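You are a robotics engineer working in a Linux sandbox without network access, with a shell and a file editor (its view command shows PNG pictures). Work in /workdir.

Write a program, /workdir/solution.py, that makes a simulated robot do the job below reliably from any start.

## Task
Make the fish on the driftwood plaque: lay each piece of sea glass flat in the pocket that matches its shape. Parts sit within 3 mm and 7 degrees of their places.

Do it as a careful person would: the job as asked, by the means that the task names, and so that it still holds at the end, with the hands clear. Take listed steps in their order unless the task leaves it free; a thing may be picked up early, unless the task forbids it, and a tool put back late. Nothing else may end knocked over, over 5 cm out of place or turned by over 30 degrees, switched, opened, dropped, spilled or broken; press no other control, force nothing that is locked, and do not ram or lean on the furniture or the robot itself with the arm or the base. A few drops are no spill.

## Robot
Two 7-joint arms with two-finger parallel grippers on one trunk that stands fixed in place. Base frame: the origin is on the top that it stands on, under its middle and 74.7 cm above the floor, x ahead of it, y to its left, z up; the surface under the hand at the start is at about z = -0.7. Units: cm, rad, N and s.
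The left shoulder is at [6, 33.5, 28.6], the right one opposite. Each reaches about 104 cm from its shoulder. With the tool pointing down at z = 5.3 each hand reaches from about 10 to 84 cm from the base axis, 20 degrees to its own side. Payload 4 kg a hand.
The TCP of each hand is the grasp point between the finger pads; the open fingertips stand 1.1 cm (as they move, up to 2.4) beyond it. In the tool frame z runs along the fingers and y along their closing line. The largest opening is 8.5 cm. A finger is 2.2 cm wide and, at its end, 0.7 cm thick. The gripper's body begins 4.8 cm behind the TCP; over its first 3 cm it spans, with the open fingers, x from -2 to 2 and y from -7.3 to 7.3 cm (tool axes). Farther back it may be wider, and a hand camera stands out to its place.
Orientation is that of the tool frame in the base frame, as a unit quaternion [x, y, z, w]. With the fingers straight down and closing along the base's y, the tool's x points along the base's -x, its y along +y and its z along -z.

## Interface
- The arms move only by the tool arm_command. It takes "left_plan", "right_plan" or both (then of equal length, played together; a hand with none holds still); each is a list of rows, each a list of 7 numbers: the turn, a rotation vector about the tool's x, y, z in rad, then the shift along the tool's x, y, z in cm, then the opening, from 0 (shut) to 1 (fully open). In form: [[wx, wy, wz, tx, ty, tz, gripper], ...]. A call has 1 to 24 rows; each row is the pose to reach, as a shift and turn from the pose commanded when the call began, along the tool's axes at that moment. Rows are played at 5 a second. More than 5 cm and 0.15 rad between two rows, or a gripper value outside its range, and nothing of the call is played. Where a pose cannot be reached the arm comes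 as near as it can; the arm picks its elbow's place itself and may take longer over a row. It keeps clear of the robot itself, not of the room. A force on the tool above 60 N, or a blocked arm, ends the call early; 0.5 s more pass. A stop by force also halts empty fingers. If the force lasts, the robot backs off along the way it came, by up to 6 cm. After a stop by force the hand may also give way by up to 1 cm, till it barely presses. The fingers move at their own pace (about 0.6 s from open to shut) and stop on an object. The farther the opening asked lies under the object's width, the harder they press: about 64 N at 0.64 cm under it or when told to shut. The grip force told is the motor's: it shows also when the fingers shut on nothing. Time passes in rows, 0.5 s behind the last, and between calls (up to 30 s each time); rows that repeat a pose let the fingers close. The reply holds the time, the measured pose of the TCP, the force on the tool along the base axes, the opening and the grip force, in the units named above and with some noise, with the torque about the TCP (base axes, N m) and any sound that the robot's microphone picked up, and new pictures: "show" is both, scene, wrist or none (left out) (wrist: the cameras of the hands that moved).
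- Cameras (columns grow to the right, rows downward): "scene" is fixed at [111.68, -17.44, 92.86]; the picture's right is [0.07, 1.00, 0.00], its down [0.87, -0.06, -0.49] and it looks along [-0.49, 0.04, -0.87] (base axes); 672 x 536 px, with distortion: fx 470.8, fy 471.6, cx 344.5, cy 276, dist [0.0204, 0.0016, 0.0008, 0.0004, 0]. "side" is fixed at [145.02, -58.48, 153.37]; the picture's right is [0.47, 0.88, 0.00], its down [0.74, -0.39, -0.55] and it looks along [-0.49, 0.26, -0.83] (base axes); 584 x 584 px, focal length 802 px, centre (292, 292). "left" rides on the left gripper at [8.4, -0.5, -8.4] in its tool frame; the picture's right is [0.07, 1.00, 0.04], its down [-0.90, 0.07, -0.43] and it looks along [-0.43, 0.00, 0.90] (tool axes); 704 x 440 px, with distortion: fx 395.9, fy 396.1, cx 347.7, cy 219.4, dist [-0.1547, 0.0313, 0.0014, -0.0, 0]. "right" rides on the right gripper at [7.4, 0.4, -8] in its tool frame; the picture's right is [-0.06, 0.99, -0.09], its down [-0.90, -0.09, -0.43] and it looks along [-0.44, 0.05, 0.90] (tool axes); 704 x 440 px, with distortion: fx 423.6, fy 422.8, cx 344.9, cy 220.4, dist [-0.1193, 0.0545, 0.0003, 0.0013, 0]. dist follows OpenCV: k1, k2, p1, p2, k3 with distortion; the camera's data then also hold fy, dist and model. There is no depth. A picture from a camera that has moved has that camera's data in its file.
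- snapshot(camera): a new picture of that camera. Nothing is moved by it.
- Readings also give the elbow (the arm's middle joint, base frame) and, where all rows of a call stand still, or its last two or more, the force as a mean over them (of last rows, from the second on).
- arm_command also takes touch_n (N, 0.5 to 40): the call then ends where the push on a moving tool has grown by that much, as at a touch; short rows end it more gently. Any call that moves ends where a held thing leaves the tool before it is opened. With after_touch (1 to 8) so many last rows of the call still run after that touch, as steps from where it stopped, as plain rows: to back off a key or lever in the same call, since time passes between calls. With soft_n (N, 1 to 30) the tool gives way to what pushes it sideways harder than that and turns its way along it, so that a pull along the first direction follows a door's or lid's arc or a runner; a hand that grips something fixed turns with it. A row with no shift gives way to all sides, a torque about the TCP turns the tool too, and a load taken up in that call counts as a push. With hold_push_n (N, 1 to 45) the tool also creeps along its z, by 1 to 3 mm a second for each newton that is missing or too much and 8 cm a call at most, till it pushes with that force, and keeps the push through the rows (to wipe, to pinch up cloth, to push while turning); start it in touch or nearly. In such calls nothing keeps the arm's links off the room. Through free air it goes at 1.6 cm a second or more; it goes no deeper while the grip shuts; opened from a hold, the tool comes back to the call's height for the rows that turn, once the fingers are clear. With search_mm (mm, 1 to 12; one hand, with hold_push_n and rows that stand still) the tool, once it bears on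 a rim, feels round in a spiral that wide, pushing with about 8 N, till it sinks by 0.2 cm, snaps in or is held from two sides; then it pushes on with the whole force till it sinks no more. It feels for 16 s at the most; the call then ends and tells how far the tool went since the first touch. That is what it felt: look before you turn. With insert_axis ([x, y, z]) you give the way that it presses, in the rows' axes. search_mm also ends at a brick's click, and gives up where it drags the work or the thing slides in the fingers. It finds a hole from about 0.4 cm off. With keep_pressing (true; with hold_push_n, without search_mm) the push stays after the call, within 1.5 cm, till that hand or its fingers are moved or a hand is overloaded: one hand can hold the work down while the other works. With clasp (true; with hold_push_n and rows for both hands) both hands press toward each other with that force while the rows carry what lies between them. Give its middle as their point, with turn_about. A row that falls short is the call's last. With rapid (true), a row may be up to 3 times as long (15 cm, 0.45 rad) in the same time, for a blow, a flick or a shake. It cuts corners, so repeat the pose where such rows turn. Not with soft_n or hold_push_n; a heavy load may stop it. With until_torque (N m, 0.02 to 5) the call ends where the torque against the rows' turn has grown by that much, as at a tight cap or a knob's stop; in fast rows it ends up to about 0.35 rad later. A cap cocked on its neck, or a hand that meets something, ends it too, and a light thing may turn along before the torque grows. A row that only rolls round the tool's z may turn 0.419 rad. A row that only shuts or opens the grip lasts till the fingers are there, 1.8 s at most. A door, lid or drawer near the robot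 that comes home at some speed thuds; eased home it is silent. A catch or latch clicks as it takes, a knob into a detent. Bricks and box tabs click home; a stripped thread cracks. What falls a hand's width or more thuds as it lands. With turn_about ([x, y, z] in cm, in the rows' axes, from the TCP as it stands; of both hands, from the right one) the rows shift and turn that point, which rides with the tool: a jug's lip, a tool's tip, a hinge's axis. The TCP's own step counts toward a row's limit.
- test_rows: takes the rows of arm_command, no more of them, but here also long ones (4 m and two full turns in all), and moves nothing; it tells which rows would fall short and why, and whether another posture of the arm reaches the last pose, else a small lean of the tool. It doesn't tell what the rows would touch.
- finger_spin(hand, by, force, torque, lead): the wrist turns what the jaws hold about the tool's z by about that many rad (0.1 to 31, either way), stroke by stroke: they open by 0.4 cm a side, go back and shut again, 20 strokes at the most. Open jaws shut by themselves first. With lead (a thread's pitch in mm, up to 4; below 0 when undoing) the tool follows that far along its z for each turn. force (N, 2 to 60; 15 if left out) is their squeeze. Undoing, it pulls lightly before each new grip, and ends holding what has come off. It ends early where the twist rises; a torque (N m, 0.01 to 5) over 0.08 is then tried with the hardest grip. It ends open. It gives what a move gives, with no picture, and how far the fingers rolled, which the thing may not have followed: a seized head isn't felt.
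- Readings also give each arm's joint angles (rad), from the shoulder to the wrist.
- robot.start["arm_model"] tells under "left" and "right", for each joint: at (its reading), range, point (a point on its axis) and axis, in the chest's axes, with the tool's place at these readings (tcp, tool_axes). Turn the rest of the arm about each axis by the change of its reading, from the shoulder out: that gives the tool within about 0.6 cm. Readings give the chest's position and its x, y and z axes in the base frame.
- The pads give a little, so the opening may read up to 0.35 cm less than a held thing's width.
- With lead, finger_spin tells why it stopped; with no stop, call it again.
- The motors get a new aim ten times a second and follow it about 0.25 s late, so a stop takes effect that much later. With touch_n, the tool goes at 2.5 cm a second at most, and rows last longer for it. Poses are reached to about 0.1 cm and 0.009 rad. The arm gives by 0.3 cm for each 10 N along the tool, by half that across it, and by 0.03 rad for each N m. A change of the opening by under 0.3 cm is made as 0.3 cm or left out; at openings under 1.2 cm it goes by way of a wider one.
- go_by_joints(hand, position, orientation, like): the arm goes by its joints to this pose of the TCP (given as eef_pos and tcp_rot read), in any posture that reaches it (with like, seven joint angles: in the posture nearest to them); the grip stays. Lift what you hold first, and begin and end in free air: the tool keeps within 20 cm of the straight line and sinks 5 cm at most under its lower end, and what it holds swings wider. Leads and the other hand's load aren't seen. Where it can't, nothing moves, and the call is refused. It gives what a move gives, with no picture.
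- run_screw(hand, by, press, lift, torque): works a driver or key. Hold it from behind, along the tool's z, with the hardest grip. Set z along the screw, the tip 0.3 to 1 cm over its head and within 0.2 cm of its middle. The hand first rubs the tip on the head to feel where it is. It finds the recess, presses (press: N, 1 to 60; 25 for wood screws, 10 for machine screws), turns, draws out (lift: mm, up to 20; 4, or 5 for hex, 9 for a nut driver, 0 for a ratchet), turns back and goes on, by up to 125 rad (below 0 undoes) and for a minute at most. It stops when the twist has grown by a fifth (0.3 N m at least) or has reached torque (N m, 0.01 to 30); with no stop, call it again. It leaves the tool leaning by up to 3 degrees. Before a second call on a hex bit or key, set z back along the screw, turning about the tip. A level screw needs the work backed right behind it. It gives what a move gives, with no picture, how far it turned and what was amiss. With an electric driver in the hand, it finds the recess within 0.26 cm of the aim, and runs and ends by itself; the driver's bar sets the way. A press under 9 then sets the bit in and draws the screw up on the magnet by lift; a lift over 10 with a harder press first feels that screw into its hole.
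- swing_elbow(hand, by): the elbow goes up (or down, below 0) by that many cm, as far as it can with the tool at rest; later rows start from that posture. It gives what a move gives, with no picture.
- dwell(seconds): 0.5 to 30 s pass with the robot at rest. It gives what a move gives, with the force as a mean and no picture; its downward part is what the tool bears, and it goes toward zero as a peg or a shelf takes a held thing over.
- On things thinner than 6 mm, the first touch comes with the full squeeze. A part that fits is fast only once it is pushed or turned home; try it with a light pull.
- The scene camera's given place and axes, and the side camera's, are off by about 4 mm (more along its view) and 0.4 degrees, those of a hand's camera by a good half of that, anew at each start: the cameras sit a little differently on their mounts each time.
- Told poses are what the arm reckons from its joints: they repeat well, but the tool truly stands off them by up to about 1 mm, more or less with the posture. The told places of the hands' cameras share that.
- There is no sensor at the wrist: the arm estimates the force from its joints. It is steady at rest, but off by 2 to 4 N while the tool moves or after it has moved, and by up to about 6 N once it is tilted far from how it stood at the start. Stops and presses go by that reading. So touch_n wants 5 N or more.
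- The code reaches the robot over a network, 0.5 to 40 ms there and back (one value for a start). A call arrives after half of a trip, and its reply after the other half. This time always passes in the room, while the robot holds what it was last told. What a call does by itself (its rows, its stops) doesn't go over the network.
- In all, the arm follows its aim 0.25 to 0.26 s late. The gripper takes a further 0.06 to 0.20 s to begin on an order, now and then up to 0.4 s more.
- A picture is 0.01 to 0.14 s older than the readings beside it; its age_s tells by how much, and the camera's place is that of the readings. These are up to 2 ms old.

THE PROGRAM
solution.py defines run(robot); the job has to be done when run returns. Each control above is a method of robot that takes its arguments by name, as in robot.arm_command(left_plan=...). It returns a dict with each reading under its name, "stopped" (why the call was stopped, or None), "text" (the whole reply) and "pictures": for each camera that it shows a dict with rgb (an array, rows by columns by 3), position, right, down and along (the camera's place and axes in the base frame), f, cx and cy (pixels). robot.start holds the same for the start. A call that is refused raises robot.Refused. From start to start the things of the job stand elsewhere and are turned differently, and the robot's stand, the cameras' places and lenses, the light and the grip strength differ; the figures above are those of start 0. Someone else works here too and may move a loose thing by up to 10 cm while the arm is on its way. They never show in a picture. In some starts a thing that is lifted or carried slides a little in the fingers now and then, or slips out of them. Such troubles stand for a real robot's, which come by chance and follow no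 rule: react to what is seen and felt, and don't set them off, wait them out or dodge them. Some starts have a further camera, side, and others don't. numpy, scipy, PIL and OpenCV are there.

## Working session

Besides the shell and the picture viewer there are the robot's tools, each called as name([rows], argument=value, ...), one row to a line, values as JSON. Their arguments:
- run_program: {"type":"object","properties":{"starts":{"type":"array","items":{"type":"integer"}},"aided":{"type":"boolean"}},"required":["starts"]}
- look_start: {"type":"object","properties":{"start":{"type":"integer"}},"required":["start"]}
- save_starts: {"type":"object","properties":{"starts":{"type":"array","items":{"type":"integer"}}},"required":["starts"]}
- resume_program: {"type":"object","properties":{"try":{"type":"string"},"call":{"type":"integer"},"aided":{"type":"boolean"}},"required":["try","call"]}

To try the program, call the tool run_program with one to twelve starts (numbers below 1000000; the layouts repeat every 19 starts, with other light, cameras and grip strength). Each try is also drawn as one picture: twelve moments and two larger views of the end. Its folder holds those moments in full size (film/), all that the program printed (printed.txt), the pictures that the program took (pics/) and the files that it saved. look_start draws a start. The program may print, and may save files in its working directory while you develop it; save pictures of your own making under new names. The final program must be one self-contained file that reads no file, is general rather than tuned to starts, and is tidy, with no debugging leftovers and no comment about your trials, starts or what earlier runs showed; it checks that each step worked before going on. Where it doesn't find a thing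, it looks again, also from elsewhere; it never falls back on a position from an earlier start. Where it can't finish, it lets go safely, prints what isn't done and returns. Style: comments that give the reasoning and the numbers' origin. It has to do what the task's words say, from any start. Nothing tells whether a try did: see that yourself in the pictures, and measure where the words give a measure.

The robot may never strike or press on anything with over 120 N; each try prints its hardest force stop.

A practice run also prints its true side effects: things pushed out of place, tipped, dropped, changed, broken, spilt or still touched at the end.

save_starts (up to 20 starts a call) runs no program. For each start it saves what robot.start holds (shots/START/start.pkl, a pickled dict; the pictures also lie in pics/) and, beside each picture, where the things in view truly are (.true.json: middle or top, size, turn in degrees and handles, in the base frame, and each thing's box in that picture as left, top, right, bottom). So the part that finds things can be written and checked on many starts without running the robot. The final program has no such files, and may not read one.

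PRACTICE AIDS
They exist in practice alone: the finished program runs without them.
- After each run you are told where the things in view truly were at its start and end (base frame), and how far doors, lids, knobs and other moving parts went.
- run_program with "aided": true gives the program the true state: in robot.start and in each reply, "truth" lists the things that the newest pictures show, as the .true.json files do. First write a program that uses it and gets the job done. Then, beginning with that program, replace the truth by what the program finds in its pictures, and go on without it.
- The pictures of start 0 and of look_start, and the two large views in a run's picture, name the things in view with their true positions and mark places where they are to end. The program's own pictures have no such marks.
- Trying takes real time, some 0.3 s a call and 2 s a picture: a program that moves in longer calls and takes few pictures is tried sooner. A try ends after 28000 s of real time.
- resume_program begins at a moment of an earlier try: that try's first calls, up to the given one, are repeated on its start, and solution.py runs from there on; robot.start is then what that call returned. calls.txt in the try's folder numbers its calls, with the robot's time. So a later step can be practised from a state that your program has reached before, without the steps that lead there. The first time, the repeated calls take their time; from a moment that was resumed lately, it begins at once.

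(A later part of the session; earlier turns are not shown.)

```bash
cd /workdir && ls && wc -l src/*.py && cat build.sh && cat src/a_head.py
```

```text
ba.pkl
ba.py
ba0.pkl
build.sh
cam.py
ch.py
core.py
dv.py
ed.py
ev.py
gr.py
o0
pf.py
pf2.py
pics
rect.py
rep.py
runs
shots
solution.py
src
src_v1
start0
tb.py
tc.py
td.py
te.py
tg.py
th.py
tile.py
tl.py
tl2.py
tp.py
tr.py
ts.py
tv.py
v
   202 src/a_head.py
   437 src/b_view.py
   405 src/c_arm.py
   113 src/d_grip.py
   545 src/e_job.py
    48 src/exp1.py
    49 src/kin0.py
    75 src/z_dev.py
  1874 total
#!/bin/bash
# build.sh [final]
cd /workdir
python3 - "$1" <<'P'
import sys
parts=[open('src/'+n).read().strip('\n') for n in('a_head.py','b_view.py','c_arm.py','d_grip.py','e_job.py')]
s='\n\n\n'.join(parts)+'\n'
open('core.py','w').write(s)
open('solution.py','w').write(s if sys.argv[1]=='final' else s+open('src/z_dev.py').read())
P
python3 -c "import solution"
"""Lay the ten pieces of sea glass in the pockets of the driftwood fish plaque.

A pocket is only 1 mm wider than its piece on each side, while a hand camera's told place is off
by 2 mm or more. So both hand cameras are first calibrated on the empty plaque. Then each piece is
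found by its tint, told from the others by its outline, gripped, measured again between the fingers,
lined up with the pocket as the same camera sees it, and lowered till the arm feels the floor. A
piece that can't be taken upright by a hand that also reaches its pocket is first moved to a free
spot. Units: cm, rad, N. A pose is a 4 x 4 matrix, in the base frame unless its name says otherwise.
"""
import itertools
from contextlib import contextmanager
from copy import copy
from dataclasses import dataclass, replace
from functools import cache

import cv2
import numpy as np
from scipy.ndimage import gaussian_filter1d, maximum_filter1d
from scipy.optimize import least_squares
from scipy.sparse.csgraph import dijkstra
from scipy.spatial.distance import cdist
from scipy.spatial.transform import Rotation

# ---------------------------------------------------------------------------------------------
# The fish's design
# ---------------------------------------------------------------------------------------------

# Rims of the pockets, anticlockwise, from the middle of the top of a plaque 32 cm long; traced from
# hand-camera pictures. Plaque and glass come in one common scale, which is measured on the spot.
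POCKETS = {
    "head": [(-9.27, -2.63), (-8.76, 0.46), (-9.36, 2.82), (-11.49, 2.29), (-13.87, -0.82), (-12.59, -2.01)],
    "front slice": [(-4.87, -3.03), (-6.11, 3.11), (-7.87, 2.89), (-8.39, -2.71)],
    "middle slice": [(-2.58, -3.02), (-1.54, 0.79), (-1.86, 3.0), (-5.05, 3.11), (-4.12, -3.02)],
    "rear slice": [(-1.61, -2.94), (2.01, -2.19), (1.39, 2.48), (-0.88, 2.92)],
    "tail root": [(2.34, 2.33), (2.97, -2.03), (6.33, -0.98), (6.77, 0.85)],
    "upper tail fin": [(7.51, 0.31), (10.47, 0.42), (12.87, 5.22), (11.31, 5.12), (7.72, 2.15)],
    "lower tail fin": [(12.45, -4.62), (10.46, -0.85), (7.51, -0.43), (7.72, -2.18), (10.89, -4.84)],
    "back fin": [(1.3, 6.31), (-0.6, 7.26), (-2.88, 6.54), (-4.61, 4.49), (1.08, 4.06)],
    "belly fin": [(-0.95, -7.43), (-1.14, -4.18), (-5.38, -4.29), (-4.54, -6.18)],
    "bubble": [(-11.54, 3.96), (-9.61, 6.93), (-10.95, 7.26), (-13.33, 6.13), (-13.87, 4.4)],
}
NAMES = list(POCKETS)
RIMS = [np.array(rim) for rim in POCKETS.values()]
PLAQUE_HALF = np.array([16.0, 9.62])
PLAQUE_OUTLINE = PLAQUE_HALF * [[-1, -1], [1, -1], [1, 1], [-1, 1]]
PLAQUE_HEIGHT = 2.04
POCKET_DEPTH = 0.5
GLASS_HEIGHT = 1.4
PLAY = 0.11           # between a piece and the wall of its pocket
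CORNER = 0.37         # radius of a piece's corners
BEVEL = 0.11          # radius of its worn upper and lower edges

X_AXIS, Y_AXIS, Z_AXIS = np.eye(3)


class Setback(Exception):
    """A step did not work out; the caller may try another way."""


@contextmanager
def reporting():
    """Tell of a setback and go on."""
    try:
        yield
    except Setback as setback:
        print(setback)


def persist(step):
    """Try a step up to four times; it is told which attempt this is."""
    for attempt in range(3):
        with reporting():
            return step(attempt)
    return step(3)


# ---------------------------------------------------------------------------------------------
# Geometry
# ---------------------------------------------------------------------------------------------

def length(vectors):
    return np.linalg.norm(vectors, axis=-1)


def unit(vectors):
    return vectors / np.maximum(length(vectors), 1e-9)[..., None]


def wrap(angle):
    return (angle + np.pi) % (2 * np.pi) - np.pi


def compass(count):
    """Evenly spread directions in the plane."""
    angles = np.arange(count) * 2 * np.pi / count
    return np.column_stack([np.cos(angles), np.sin(angles)])


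def at_height(points, z):
    points = np.asarray(points, float)
    return np.concatenate([points, np.full(points.shape[:-1] + (1,), z)], -1)


def turn(axis, angle):
    """Rotation matrix about one axis, or a stack of them for many angles."""
    cross = np.cross(np.eye(3), unit(axis))
    angle = np.asarray(angle, float)[..., None, None]
    return np.eye(3) + np.sin(angle) * cross + (1 - np.cos(angle)) * (cross @ cross)


def make_pose(rot, place):
    """One pose, or a stack of them for a stack of rotations."""
    pose = np.tile(np.eye(4), np.shape(rot)[:-2] + (1, 1))
    pose[..., :3, :3], pose[..., :3, 3] = rot, place
    return pose


def flat_pose(place, yaw=0.0):
    return make_pose(turn(Z_AXIS, yaw), place)


def step_pose(step):
    """The pose for six numbers: a shift, then a rotation vector."""
    return make_pose(Rotation.from_rotvec(step[3:]).as_matrix(), step[:3])


def step_between(start, end):
    """The six numbers that lead from one pose to another, in the first one's axes."""
    change = np.linalg.inv(start) @ end
    return np.concatenate([change[:3, 3], Rotation.from_matrix(change[:3, :3]).as_rotvec()])


def raised(pose, by):
    return flat_pose(by * Z_AXIS) @ pose


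def yaw_of(pose):
    return np.arctan2(pose[1, 0], pose[0, 0])


def tilt_of(pose):
    return np.arccos(np.clip(pose[2, 2], -1, 1))


def apply(pose, points):
    """Points as placed by a pose, or by each of a stack of poses."""
    shift = pose[:3, 3] if pose.ndim == 2 else pose[..., None, :3, 3]
    return points @ np.swapaxes(pose[..., :3, :3], -1, -2) + shift


def footprint(pose, polygon):
    """Plan view of a polygon that lies in a pose's xy plane."""
    return apply(pose, at_height(polygon, 0))[..., :2]


def normals(polygon):
    """Outward normals of an anticlockwise polygon's sides."""
    sides = np.roll(polygon, -1, 0) - polygon
    return unit(np.column_stack([sides[:, 1], -sides[:, 0]]))


def inset(polygon, by):
    after = normals(polygon)
    before = np.roll(after, 1, 0)
    return polygon - by * (after + before) / (1 + (after * before).sum(1))[:, None]


def rounded(core, radius):
    """A polygon grown by a radius, with five points to each corner."""
    after = normals(core)
    share = np.linspace(0, 1, 5)[:, None]
    arcs = unit(np.roll(after, 1, 0)[:, None] * (1 - share) + after[:, None] * share)
    return (core[:, None] + radius * arcs).reshape(-1, 2)


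def plan_hull(points, tolerance):
    """The anticlockwise polygon around points, seen from above."""
    hull = cv2.convexHull(np.float32(points[:, :2]))
    return cv2.approxPolyDP(hull, tolerance, True)[:, 0].astype(float)


def centroid(polygon):
    moments = cv2.moments(polygon.astype(np.float32))
    return np.array([moments["m10"], moments["m01"]]) / moments["m00"]


def outside(polygon, points):
    """How far points lie outside a convex polygon in plan; below zero inside it."""
    ways = normals(polygon)
    return (points[..., :2] @ ways.T - (polygon * ways).sum(1)).max(-1)


def along_sides(polygon, spacing):
    """Points on a polygon's sides, 3 mm clear of its blunt corners, and their outward normals."""
    points, outward = [], []
    for start, end, normal in zip(polygon, np.roll(polygon, -1, 0), normals(polygon)):
        for way in np.arange(0.3, length(end - start) - 0.3, spacing):
            points.append(start + way * unit(end - start))
            outward.append(normal)
    return np.array(points), np.array(outward)
```

```bash
cd /workdir && cat src/b_view.py | head -420
```

```text
# ---------------------------------------------------------------------------------------------
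# Pictures
# ---------------------------------------------------------------------------------------------

class View:
    """A picture and its camera.

    Colours are taken as logarithms: shade then changes mostly `light`, and glass shifts `tint` by
    the same amount whatever lies behind it and whatever the camera's colour cast is.
    """

    def __init__(self, picture, correction=np.eye(4)):
        axes = np.column_stack([picture["right"], picture["down"], picture["along"]])
        self.told = make_pose(Rotation.from_matrix(axes).as_matrix(), picture["position"])
        self.pose = self.told @ correction
        self.focal = np.array([picture["f"], picture.get("fy", picture["f"])], float)
        self.centre = np.array([picture["cx"], picture["cy"]], float)
        self.lens = np.array(picture.get("dist", np.zeros(5)), float)
        # The 15 grey levels added keep the grain of black parts from blowing up.
        colour = np.log(cv2.GaussianBlur(np.asarray(picture["rgb"], np.float32), (0, 0), 0.7) + 15)
        self.light = colour.mean(2)
        self.tint = colour @ unit(np.float32([[1, -1, 0], [1, 1, -2]])).T
        self.hidden = np.zeros(self.light.shape, np.uint8)

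    def project(self, points):
        local = (points - self.pose[:3, 3]) @ self.pose[:3, :3]
        depth = np.maximum(local[..., 2], 1e-3)
        x, y = local[..., 0] / depth, local[..., 1] / depth
        # No lens here sees past 1.5 focal lengths off its axis; beyond, the polynomial would fold back.
        beyond = np.maximum(np.hypot(x, y) / 1.5, 1)
        x, y = x / beyond, y / beyond
        k1, k2, p1, p2, k3 = self.lens
        r2 = x * x + y * y
        gain = 1 + r2 * (k1 + r2 * (k2 + r2 * k3))
        bent = np.stack([x * gain + 2 * p1 * x * y + p2 * (r2 + 2 * x * x),
                         y * gain + 2 * p2 * x * y + p1 * (r2 + 2 * y * y)], -1)
        return bent * np.minimum(beyond, 10)[..., None] * self.focal + self.centre

    def on_plane(self, pixels, z):
        """Where the rays through these pixels meet the level z."""
        plain = ((np.asarray(pixels, float) - self.centre) / self.focal).reshape(-1, 1, 2)
        rays = at_height(cv2.undistortPoints(plain, np.eye(3), self.lens)[:, 0], 1) @ self.pose[:3, :3].T
        return self.pose[:3, 3] + rays * ((z - self.pose[2, 3]) / np.minimum(rays[:, 2:], -1e-3))

    def zoom(self, point):
        """Pixels to a centimetre at a point."""
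        return self.focal[0] / max((point - self.pose[:3, 3]) @ self.pose[:3, 2], 1.0)

    def overlooks(self, point):
        """Whether the line of sight to a point falls by over 25 degrees; flatter ones misjudge places."""
        return unit(self.pose[:3, 3] - point)[2] > 0.42

    def tint_at(self, points):
        return np.median(sample(self.tint, self.project(points)), 0)

    def shows(self, pixels):
        """Whether pixels lie in the picture and aren't marked as hidden."""
        return sample(self.hidden, pixels, 255) == 0

    def hide(self, points, margin=0.0):
        """Mark what lies behind a convex body, and within a margin (cm) of it."""
        points = points[(points - self.pose[:3, 3]) @ self.pose[:3, 2] > 0]
        if not len(points):
            return
        hull = cv2.convexHull(self.project(points).astype(np.int32))
        cv2.fillConvexPoly(self.hidden, hull, 255)
        cv2.polylines(self.hidden, [hull], True, 255, 1 + int(2 * margin * self.zoom(points.mean(0))))

    def without(self, solids, margin):
        """A copy in which these bodies are marked as hidden."""
        view = copy(self)
        view.hidden = self.hidden.copy()
        for solid in solids:
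            view.hide(solid, margin)
        return view

    def hide_balls(self, balls):
        for centre, radius in zip(balls[:, :3], balls[:, 3]):
            if (centre - self.pose[:3, 3]) @ self.pose[:3, 2] > radius:
                ray = unit(centre - self.pose[:3, 3])
                across = unit(np.cross(ray, self.pose[:3, 0]))
                self.hide(centre + radius * compass(12) @ [across, np.cross(ray, across)])


def sample(image, pixels, outside=np.nan):
    """An image's values between its pixels."""
    grid = np.asarray(pixels, np.float32)
    values = cv2.remap(image, grid.reshape(len(grid), -1, 2), None, cv2.INTER_LINEAR,
                       borderValue=(outside,) * 4)
    return values.reshape(grid.shape[:-1] + image.shape[2:])


def plan_grid(middle, half, cell):
    """Points of a square plan; the first index runs along y, the second along x."""
    ticks = np.arange(-round(half / cell), round(half / cell) + 1) * cell
    return np.stack(np.meshgrid(middle[0] + ticks, middle[1] + ticks), -1)


def find_edges(view, image, pixels, ways, reach, least, falling=False):
    """Search along `ways` for the farthest sharp step within `reach` pixels of each pixel.

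    A step must change the image by `least` a pixel, downward if `falling`. Returns the pixels of
    the steps, where one was found, and where the picture allowed a search at all.
    """
    offsets = np.arange(-reach - 1, reach + 1.01, 0.25)
    lines = pixels[:, None] + offsets[:, None] * ways[:, None]
    visible = view.shows(lines).all(1)
    slope = 4 * gaussian_filter1d(np.nan_to_num(sample(image, lines)), 2.5, order=1, mode="nearest")
    slope = -slope if falling else np.abs(slope)
    before, middle, after = slope[:, 3:-5], slope[:, 4:-4], slope[:, 5:-3]
    # Sharpening rings a strong step with weak ones, so a step must also reach a share of the strongest.
    peaks = (middle > before) & (middle >= after) & (middle > np.maximum(least, 0.25 * middle.max(1))[:, None])
    at = np.arange(len(pixels)), peaks.shape[1] - 1 - peaks[:, ::-1].argmax(1)
    bend = np.minimum(before[at] - 2 * middle[at] + after[at], -1e-9)
    offset = offsets[4:-4][at[1]] + 0.25 * np.clip((before[at] - after[at]) / (2 * bend), -1, 1)
    return pixels + offset[:, None] * ways, visible & peaks.any(1), visible


@dataclass
class Fit:
    pose: np.ndarray
    agreement: float        # share of the visible outline at which the picture has an edge
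    visible: float          # share of the outline that is in view


def fit_outline(views, guess, doubt, outline, reaches, tolerance, most_blur=0.0):
    """Shift and turn a body till its outline lies on the pictures' edges.

    `doubt` says how far off each of the six numbers of the guess may be, in the body's axes.
    outline(view, pose, reach) gives points of the body, their normals in the picture, their weights
    (1 / pixels) and what find_edges found for them. The search narrows through `reaches` (cm).
    Blur draws all edges of a dark thing inward alike; up to `most_blur` pixels are allowed for.
    """
    zoom = views[0].zoom(guess[:3, 3])
    step, blur = np.zeros(6), most_blur / 2
    stiffness = np.diag(1 / np.square(doubt))
    for reach in np.maximum(np.multiply(reaches, zoom), 2.0):
        points, *rest = zip(*[outline(view, guess @ step_pose(step), reach + blur) for view in views])
        ways, weights, edges, found, visible = map(np.concatenate, rest)
        for _ in range(4):
            poses = guess @ [step_pose(step + probe) for probe in 1e-4 * np.eye(7, 6, -1)]
            pixels = np.hstack([view.project(apply(poses, seen)) for view, seen in zip(views, points)])
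            miss, *probes = ((pixels - edges) * ways).sum(2) - blur
            slopes = (probes - miss) / 1e-4
            trust = found * weights ** 2 / (1 + (4 * miss / reach) ** 2)     # stray edges count little
            step -= np.linalg.solve(slopes * trust @ slopes.T + stiffness, slopes @ (trust * miss) + stiffness @ step)
            blur = np.clip(blur + trust @ miss / (trust.sum() + 2), 0, most_blur)
    agrees = found & (np.abs(miss) < max(tolerance * zoom, 1.0))
    return Fit(guess @ step_pose(step), weights[agrees].sum() / max(weights[visible].sum(), 1e-9), visible.mean())


# ---------------------------------------------------------------------------------------------
# The plaque
# ---------------------------------------------------------------------------------------------

def match_plaque(view, middle, half, cell, yaws, scales, empty):
    """Slide the pattern of pale pockets in dark wood over a plan view. Returns score, pose, scale."""
    grid = plan_grid(middle, half + 23, cell)       # 23 cm holds the largest plaque's corners
    blur = 1.2 / cell                               # about the width of the wood between two pockets
    pixels = view.project(at_height(grid, middle[2]))
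    shown = view.shows(pixels).astype(np.float32)
    light = sample(view.light, pixels, 0) * shown
    around = cv2.GaussianBlur(light, (0, 0), blur) / (cv2.GaussianBlur(shown, (0, 0), blur) + 1e-6)
    plan = np.tanh((light - around) / 0.15) * shown
    size = round(23 / cell)
    best = (-np.inf, None, None)
    for yaw, scale in itertools.product(yaws, scales):
        pattern = np.full((2 * size + 1,) * 2, 255, np.uint8)
        for polygon, shade in [(PLAQUE_OUTLINE, 0)] + [(RIMS[index], 255) for index in empty]:
            corners = footprint(flat_pose([size, size, 0], yaw), inset(polygon * scale / cell, 0.5))
            cv2.fillConvexPoly(pattern, np.int32(corners * 16), shade, cv2.LINE_AA, 4)
        pattern = np.float32(pattern) - cv2.GaussianBlur(np.float32(pattern), (0, 0), blur)
        _, score, _, (x, y) = cv2.minMaxLoc(cv2.matchTemplate(plan, pattern / np.abs(pattern).sum(), cv2.TM_CCORR))
        if score > best[0]:
            best = (score, flat_pose(at_height(grid[y + size, x + size], middle[2]), yaw), scale)
    return best


def search_plaque(view, guess, half, degrees, scales, empty):
    """Find the plaque within `half` cm and so many degrees of a guess, first coarsely, then to about 2 mm."""
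    yaws = yaw_of(guess) + np.radians(np.arange(-degrees, degrees + 1, 5))
    _, pose, scale = match_plaque(view, guess[:3, 3], half, 0.5, yaws, scales, empty)
    finer = scale * np.linspace(0.96, 1.04, 9) if len(scales) > 1 else scales
    return match_plaque(view, pose[:3, 3], 1.5, 0.2, yaw_of(pose) + np.radians(np.arange(-4, 5)), finer, empty)


def fit_plaque(view, guess, scale, empty, doubt, reaches, focus=None):
    """Fit the rims of the empty pockets and the plaque's border; pocket `focus` counts most.

    Walls and cast shadows give further edges beyond a rim, so the search starts on the wood and
    takes the first step, bright or dark. The wood's grain stays under 0.02 a pixel.
    """
    border, outward = along_sides(PLAQUE_OUTLINE * scale, 0.7)
    parts = [(border, -outward, 1.0)]
    parts += [(*along_sides(RIMS[index] * scale, 0.2), 2.5 if index == focus else 1.0) for index in empty]
    pivot = flat_pose(at_height([0, 0] if focus is None else centroid(RIMS[focus]) * scale, 0))
    points = at_height(np.vstack([part[0] for part in parts]), 0) - pivot[:3, 3]
    to_wood = at_height(np.vstack([part[1] for part in parts]), 0)
    weights = np.concatenate([np.full(len(part[0]), part[2]) for part in parts])

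    def outline(_, pose, reach):
        pixels = view.project(apply(pose, points))
        along = unit(view.project(apply(pose, points + 0.05 * np.cross(Z_AXIS, to_wood))) - pixels)
        ways = np.column_stack([-along[:, 1], along[:, 0]])
        return points, ways, weights, *find_edges(view, view.light, pixels, ways, reach, 0.03)

    fit = fit_outline([view], guess @ pivot, doubt, outline, reaches, 0.04)
    return Fit(fit.pose @ np.linalg.inv(pivot), fit.agreement, fit.visible)


def solve_mounts(sightings, scale):
    """Find the errors of the cameras' mounts, and the plaque's true pose and scale.

    A sighting is (hand's number, the camera's told pose, the plaque's pose in the camera, were it
    of the given scale). All must put the plaque in one place. Also returns each one's misfit (cm).
    """
    marks = at_height(PLAQUE_OUTLINE * 0.6, 0)
    first = sightings[0][1] @ sightings[0][2]

    def misses(values):
        true = apply(flat_pose(values[:3], values[3]), marks * values[4])
        mounts = values[5:].reshape(2, 6)
        return np.array([apply(told @ step_pose(mounts[hand]), apply(seen, marks) * values[4]) - true
                         for hand, told, seen in sightings])

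    # Told poses scatter by 0.4 mm with the posture; mounts are off by some 2.5 mm and 0.25 degrees.
    mount_doubt = np.tile(np.repeat([0.25, 0.0045], 3), 2)
    start = np.concatenate([first[:3, 3], [yaw_of(first), 1], np.zeros(12)])
    values = least_squares(lambda v: np.append(misses(v) / 0.06, v[5:] / mount_doubt), start, loss="soft_l1").x
    return ([step_pose(mount) for mount in values[5:].reshape(2, 6)], flat_pose(values[:3], values[3]),
            scale * values[4], length(misses(values)).mean(1))


# ---------------------------------------------------------------------------------------------
# The glass
# ---------------------------------------------------------------------------------------------

CLOSE = 12            # pixels to a centimetre from which no piece is overlooked or mistaken
LYING = [0.5, 0.5, 0.01, 0.002, 0.002, 0.2]       # doubt of a piece's pose on a known level
ANYHOW = [0.5, 0.5, 0.5, 0.2, 0.2, 0.2]           # and where it may lean on something


class Shape:
    """One piece. Its frame has the plaque's axes when it is home, and lies mid-piece."""

    def __init__(self, index, scale):
        self.index, self.name = index, NAMES[index]
        self.height = GLASS_HEIGHT * scale
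        middle = centroid(RIMS[index])
        self.core = (inset(RIMS[index], PLAY + CORNER) - middle) * scale
        self.outline = rounded(self.core, CORNER * scale)
        self.solid = np.vstack([at_height(rounded(self.core, (CORNER - BEVEL * (1 - out)) * scale),
                                          side * (GLASS_HEIGHT / 2 - BEVEL * (1 - up)) * scale)
                                for side in (-1, 1) for out, up in compass(8)[:3]])
        self.home = flat_pose(at_height(middle * scale, self.height / 2 - POCKET_DEPTH * scale))
        # Its poses at rest on the level 0: face up, on each side that has its middle over it, face down.
        self.rests = [self.resting(X_AXIS, Z_AXIS)]
        for start, end, normal in zip(self.core, np.roll(self.core, -1, 0), normals(self.core)):
            if start @ (end - start) < 0 < end @ (end - start):
                self.rests.append(self.resting(Z_AXIS, at_height(-normal, 0)))
        self.rests.append(self.resting(X_AXIS, -Z_AXIS))

    def resting(self, level, up):
        return make_pose([level, np.cross(up, level), up], -(self.solid @ up).min() * Z_AXIS)


@dataclass(eq=False)
class Piece:
    """A piece as last seen."""
    shape: Shape
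    pose: np.ndarray
    hue: np.ndarray         # the direction in which it shifts the tint
    agreement: float
    zoom: float             # of the picture that showed it

    @property
    def place(self):
        return self.pose[:3, 3]

    @property
    def solid(self):
        return apply(self.pose, self.shape.solid)

    @property
    def outline(self):
        return plan_hull(self.solid, 0.03)

    @property
    def top(self):
        return self.solid[:, 2].max()


def fit_glass(views, solid, hue, guess, doubt, reaches):
    """Fit the silhouette of a convex solid to where its tint ends."""
    images = {view: view.tint @ np.float32(hue) for view in views}

    def outline(view, pose, reach):
        corners = view.project(apply(pose, solid))
        hull = cv2.convexHull(np.float32(corners), returnPoints=False)[:, 0]
        ends = np.roll(hull, -1)
        way = np.append(0, np.cumsum(length(corners[ends] - corners[hull])))
        side, share = np.divmod(np.interp(np.arange(120) / 120 * way[-1], way, np.arange(len(way))), 1)
        side = np.minimum(side.astype(int), len(hull) - 1)
        points = solid[hull[side]] * (1 - share[:, None]) + solid[ends[side]] * share[:, None]
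        ways = normals(corners[hull])[side]
        # A side seen at under 15 degrees mirrors the table, so its lower edge is three times less sure.
        rays = points - apply(np.linalg.inv(pose), view.pose[:3, 3])
        slant = np.abs(unit(np.cross(rays, solid[ends[side]] - solid[hull[side]]))[:, 2])
        edges = find_edges(view, images[view], view.project(apply(pose, points)), ways, reach, 0.008, falling=True)
        return points, ways, np.interp(slant + (points[:, 2] > 0), [0.22, 0.34], [0.25, 0.75]), *edges

    return fit_outline(views, guess, doubt, outline, reaches, 0.07, 1.5)


def refit(piece, views, doubt):
    """A piece with its pose fitted to some views. The doubt is in the base's axes."""
    pivot = flat_pose(piece.place)
    fit = fit_glass(views, piece.solid - piece.place, piece.hue, pivot, doubt, [0.35] * len(views) + [0.15, 0.12])
    return replace(piece, pose=fit.pose @ np.linalg.inv(pivot) @ piece.pose,
                   agreement=fit.agreement * min(1.0, fit.visible + 0.1), zoom=views[0].zoom(piece.place))


@dataclass(eq=False)
class Blob:
    """A tinted patch, with its outline at each of several thresholds."""
    view: View
    hue: np.ndarray
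    middle: np.ndarray
    outlines: list

    def place(self, z):
        return self.view.on_plane(self.middle, z)[0]

    def off(self, point):
        """By how many cm the line of sight to the patch misses a point."""
        return length(self.view.project(point) - self.middle) / self.view.zoom(point)

    def compare(self, solids):
        """For each solid: the shift (pixels) that lays its silhouette on the patch, and the misfit left (cm).

        Convex figures are compared quickly by how far they extend in each direction.
        """
        ways = compass(24)
        spans = np.array([(outline @ ways.T).max(0) for outline in self.outlines])
        miss = spans[:, None] - np.vstack([(self.view.project(some) @ ways.T).max(1) for some in np.array_split(solids, 9)])
        shift = miss @ ways * 2 / len(ways)
        misfit = (miss - shift @ ways.T).std(2) + 0.5 * np.abs(miss.mean(2))
        return shift[misfit.argmin(0), np.arange(len(solids))], misfit.min(0) / self.view.zoom(solids[0, 0])


def tinted_blobs(view, z):
    """Convex patches, of a piece's size at the level z, whose tint ends sharply all round.

    The table's own tint drifts with light and shade by as much as pale glass differs from it, so
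    all thresholds are tried along twelve hues.
    """
    found = []
    for number, hue in enumerate(np.float32(compass(12))):
        image = cv2.GaussianBlur(view.tint @ hue, (0, 0), 0.8)
        for level in np.arange(np.percentile(image[::4, ::4], 30) + 0.02, image.max(), 0.025)[:20]:
            for contour in cv2.findContours(np.uint8(image > level), cv2.RETR_LIST, cv2.CHAIN_APPROX_NONE)[0]:
                if not 20 < len(contour) < 900:
                    continue
                hull = cv2.convexHull(contour)[:, 0]
                area = cv2.contourArea(contour)
                if area < max(30, 0.85 * cv2.contourArea(hull)):
                    continue
                middle = centroid(hull)
                # The pieces show 6 to 21 square cm, less at a slant or when partly hidden.
                if not 3 < area / view.zoom(view.on_plane(middle, z)[0]) ** 2 < 32:
                    continue
                out = 3 * unit(contour[:, 0] - middle)
                contrast = np.percentile(np.nan_to_num(sample(image, contour[:, 0] - out)
                                                       - sample(image, contour[:, 0] + out)), 30)
                if contrast > 0.035 and view.shows(middle[None])[0]:
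                    found.append((contrast, number, middle, hull))
    blobs = []
    while found:
        _, number, middle, hull = max(found, key=lambda patch: patch[0])
        same = [length(patch[2] - middle) < 0.5 * np.sqrt(cv2.contourArea(hull)) for patch in found]
        outlines = [patch[3] for patch in itertools.compress(found, same) if patch[1] == number]
        blobs.append(Blob(view, compass(12)[number], middle, outlines))
        found = [patch for patch, taken in zip(found, same) if not taken]
    return blobs


def explain(blobs, views, options, doubt):
    """The piece that best explains one thing's blobs. `options` gives the poses to try for each shape."""
    first, guesses = blobs[0], []
    for shape, poses in options.items():
        shifts, misfits = zip(*[blob.compare(apply(poses, shape.solid)) for blob in blobs])
        # Some pieces are almost symmetric; where the picture leaves it open, face up is the likelier.
        misfit = np.mean(misfits, 0) + 0.015 * (poses[:, 2, 2] < 0.5)
        for _ in range(2 + len(views)):
            best = misfit.argmin()
            rot, place = poses[best, :3, :3], poses[best, :3, 3]
            place = first.view.on_plane(first.view.project(place) + shifts[0][best] / len(blobs), place[2])[0]
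            guesses.append((misfit[best], Piece(shape, make_pose(rot, place), first.hue, 0, 0)))
            misfit[(poses[:, :3, :3] * rot).sum((1, 2)) > 1 + 2 * np.cos(0.5)] = np.inf     # all within 0.5 rad
    guesses = sorted(guesses, key=lambda guess: guess[0])[:2 + 3 * len(views)]
    fits = [(misfit, refit(piece, views, doubt)) for misfit, piece in guesses]
    return max(fits, key=lambda fit: fit[1].agreement - fit[0])[1]


def recognise(blob, shapes, ground):
    """The piece that rests on the level `ground` where a blob is. From afar it is taken to lie face up."""
    close = blob.view.zoom(blob.place(ground)) > CLOSE
    options = {}
    for shape in shapes:
        rests = shape.rests if close else shape.rests[:1]
        options[shape] = np.vstack([make_pose(turn(Z_AXIS, np.radians(np.arange(0, 360, 4))) @ rest[:3, :3],
                                              blob.place(ground + rest[2, 3])) for rest in rests])
    return explain([blob], [blob.view], options, LYING)


def triangulate(blobs, levels):
    """Group the blobs of several views that show one thing, at one of the levels. Yields its place and blobs."""
    blobs = list(blobs)
    views = {blob.view for blob in blobs}
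```

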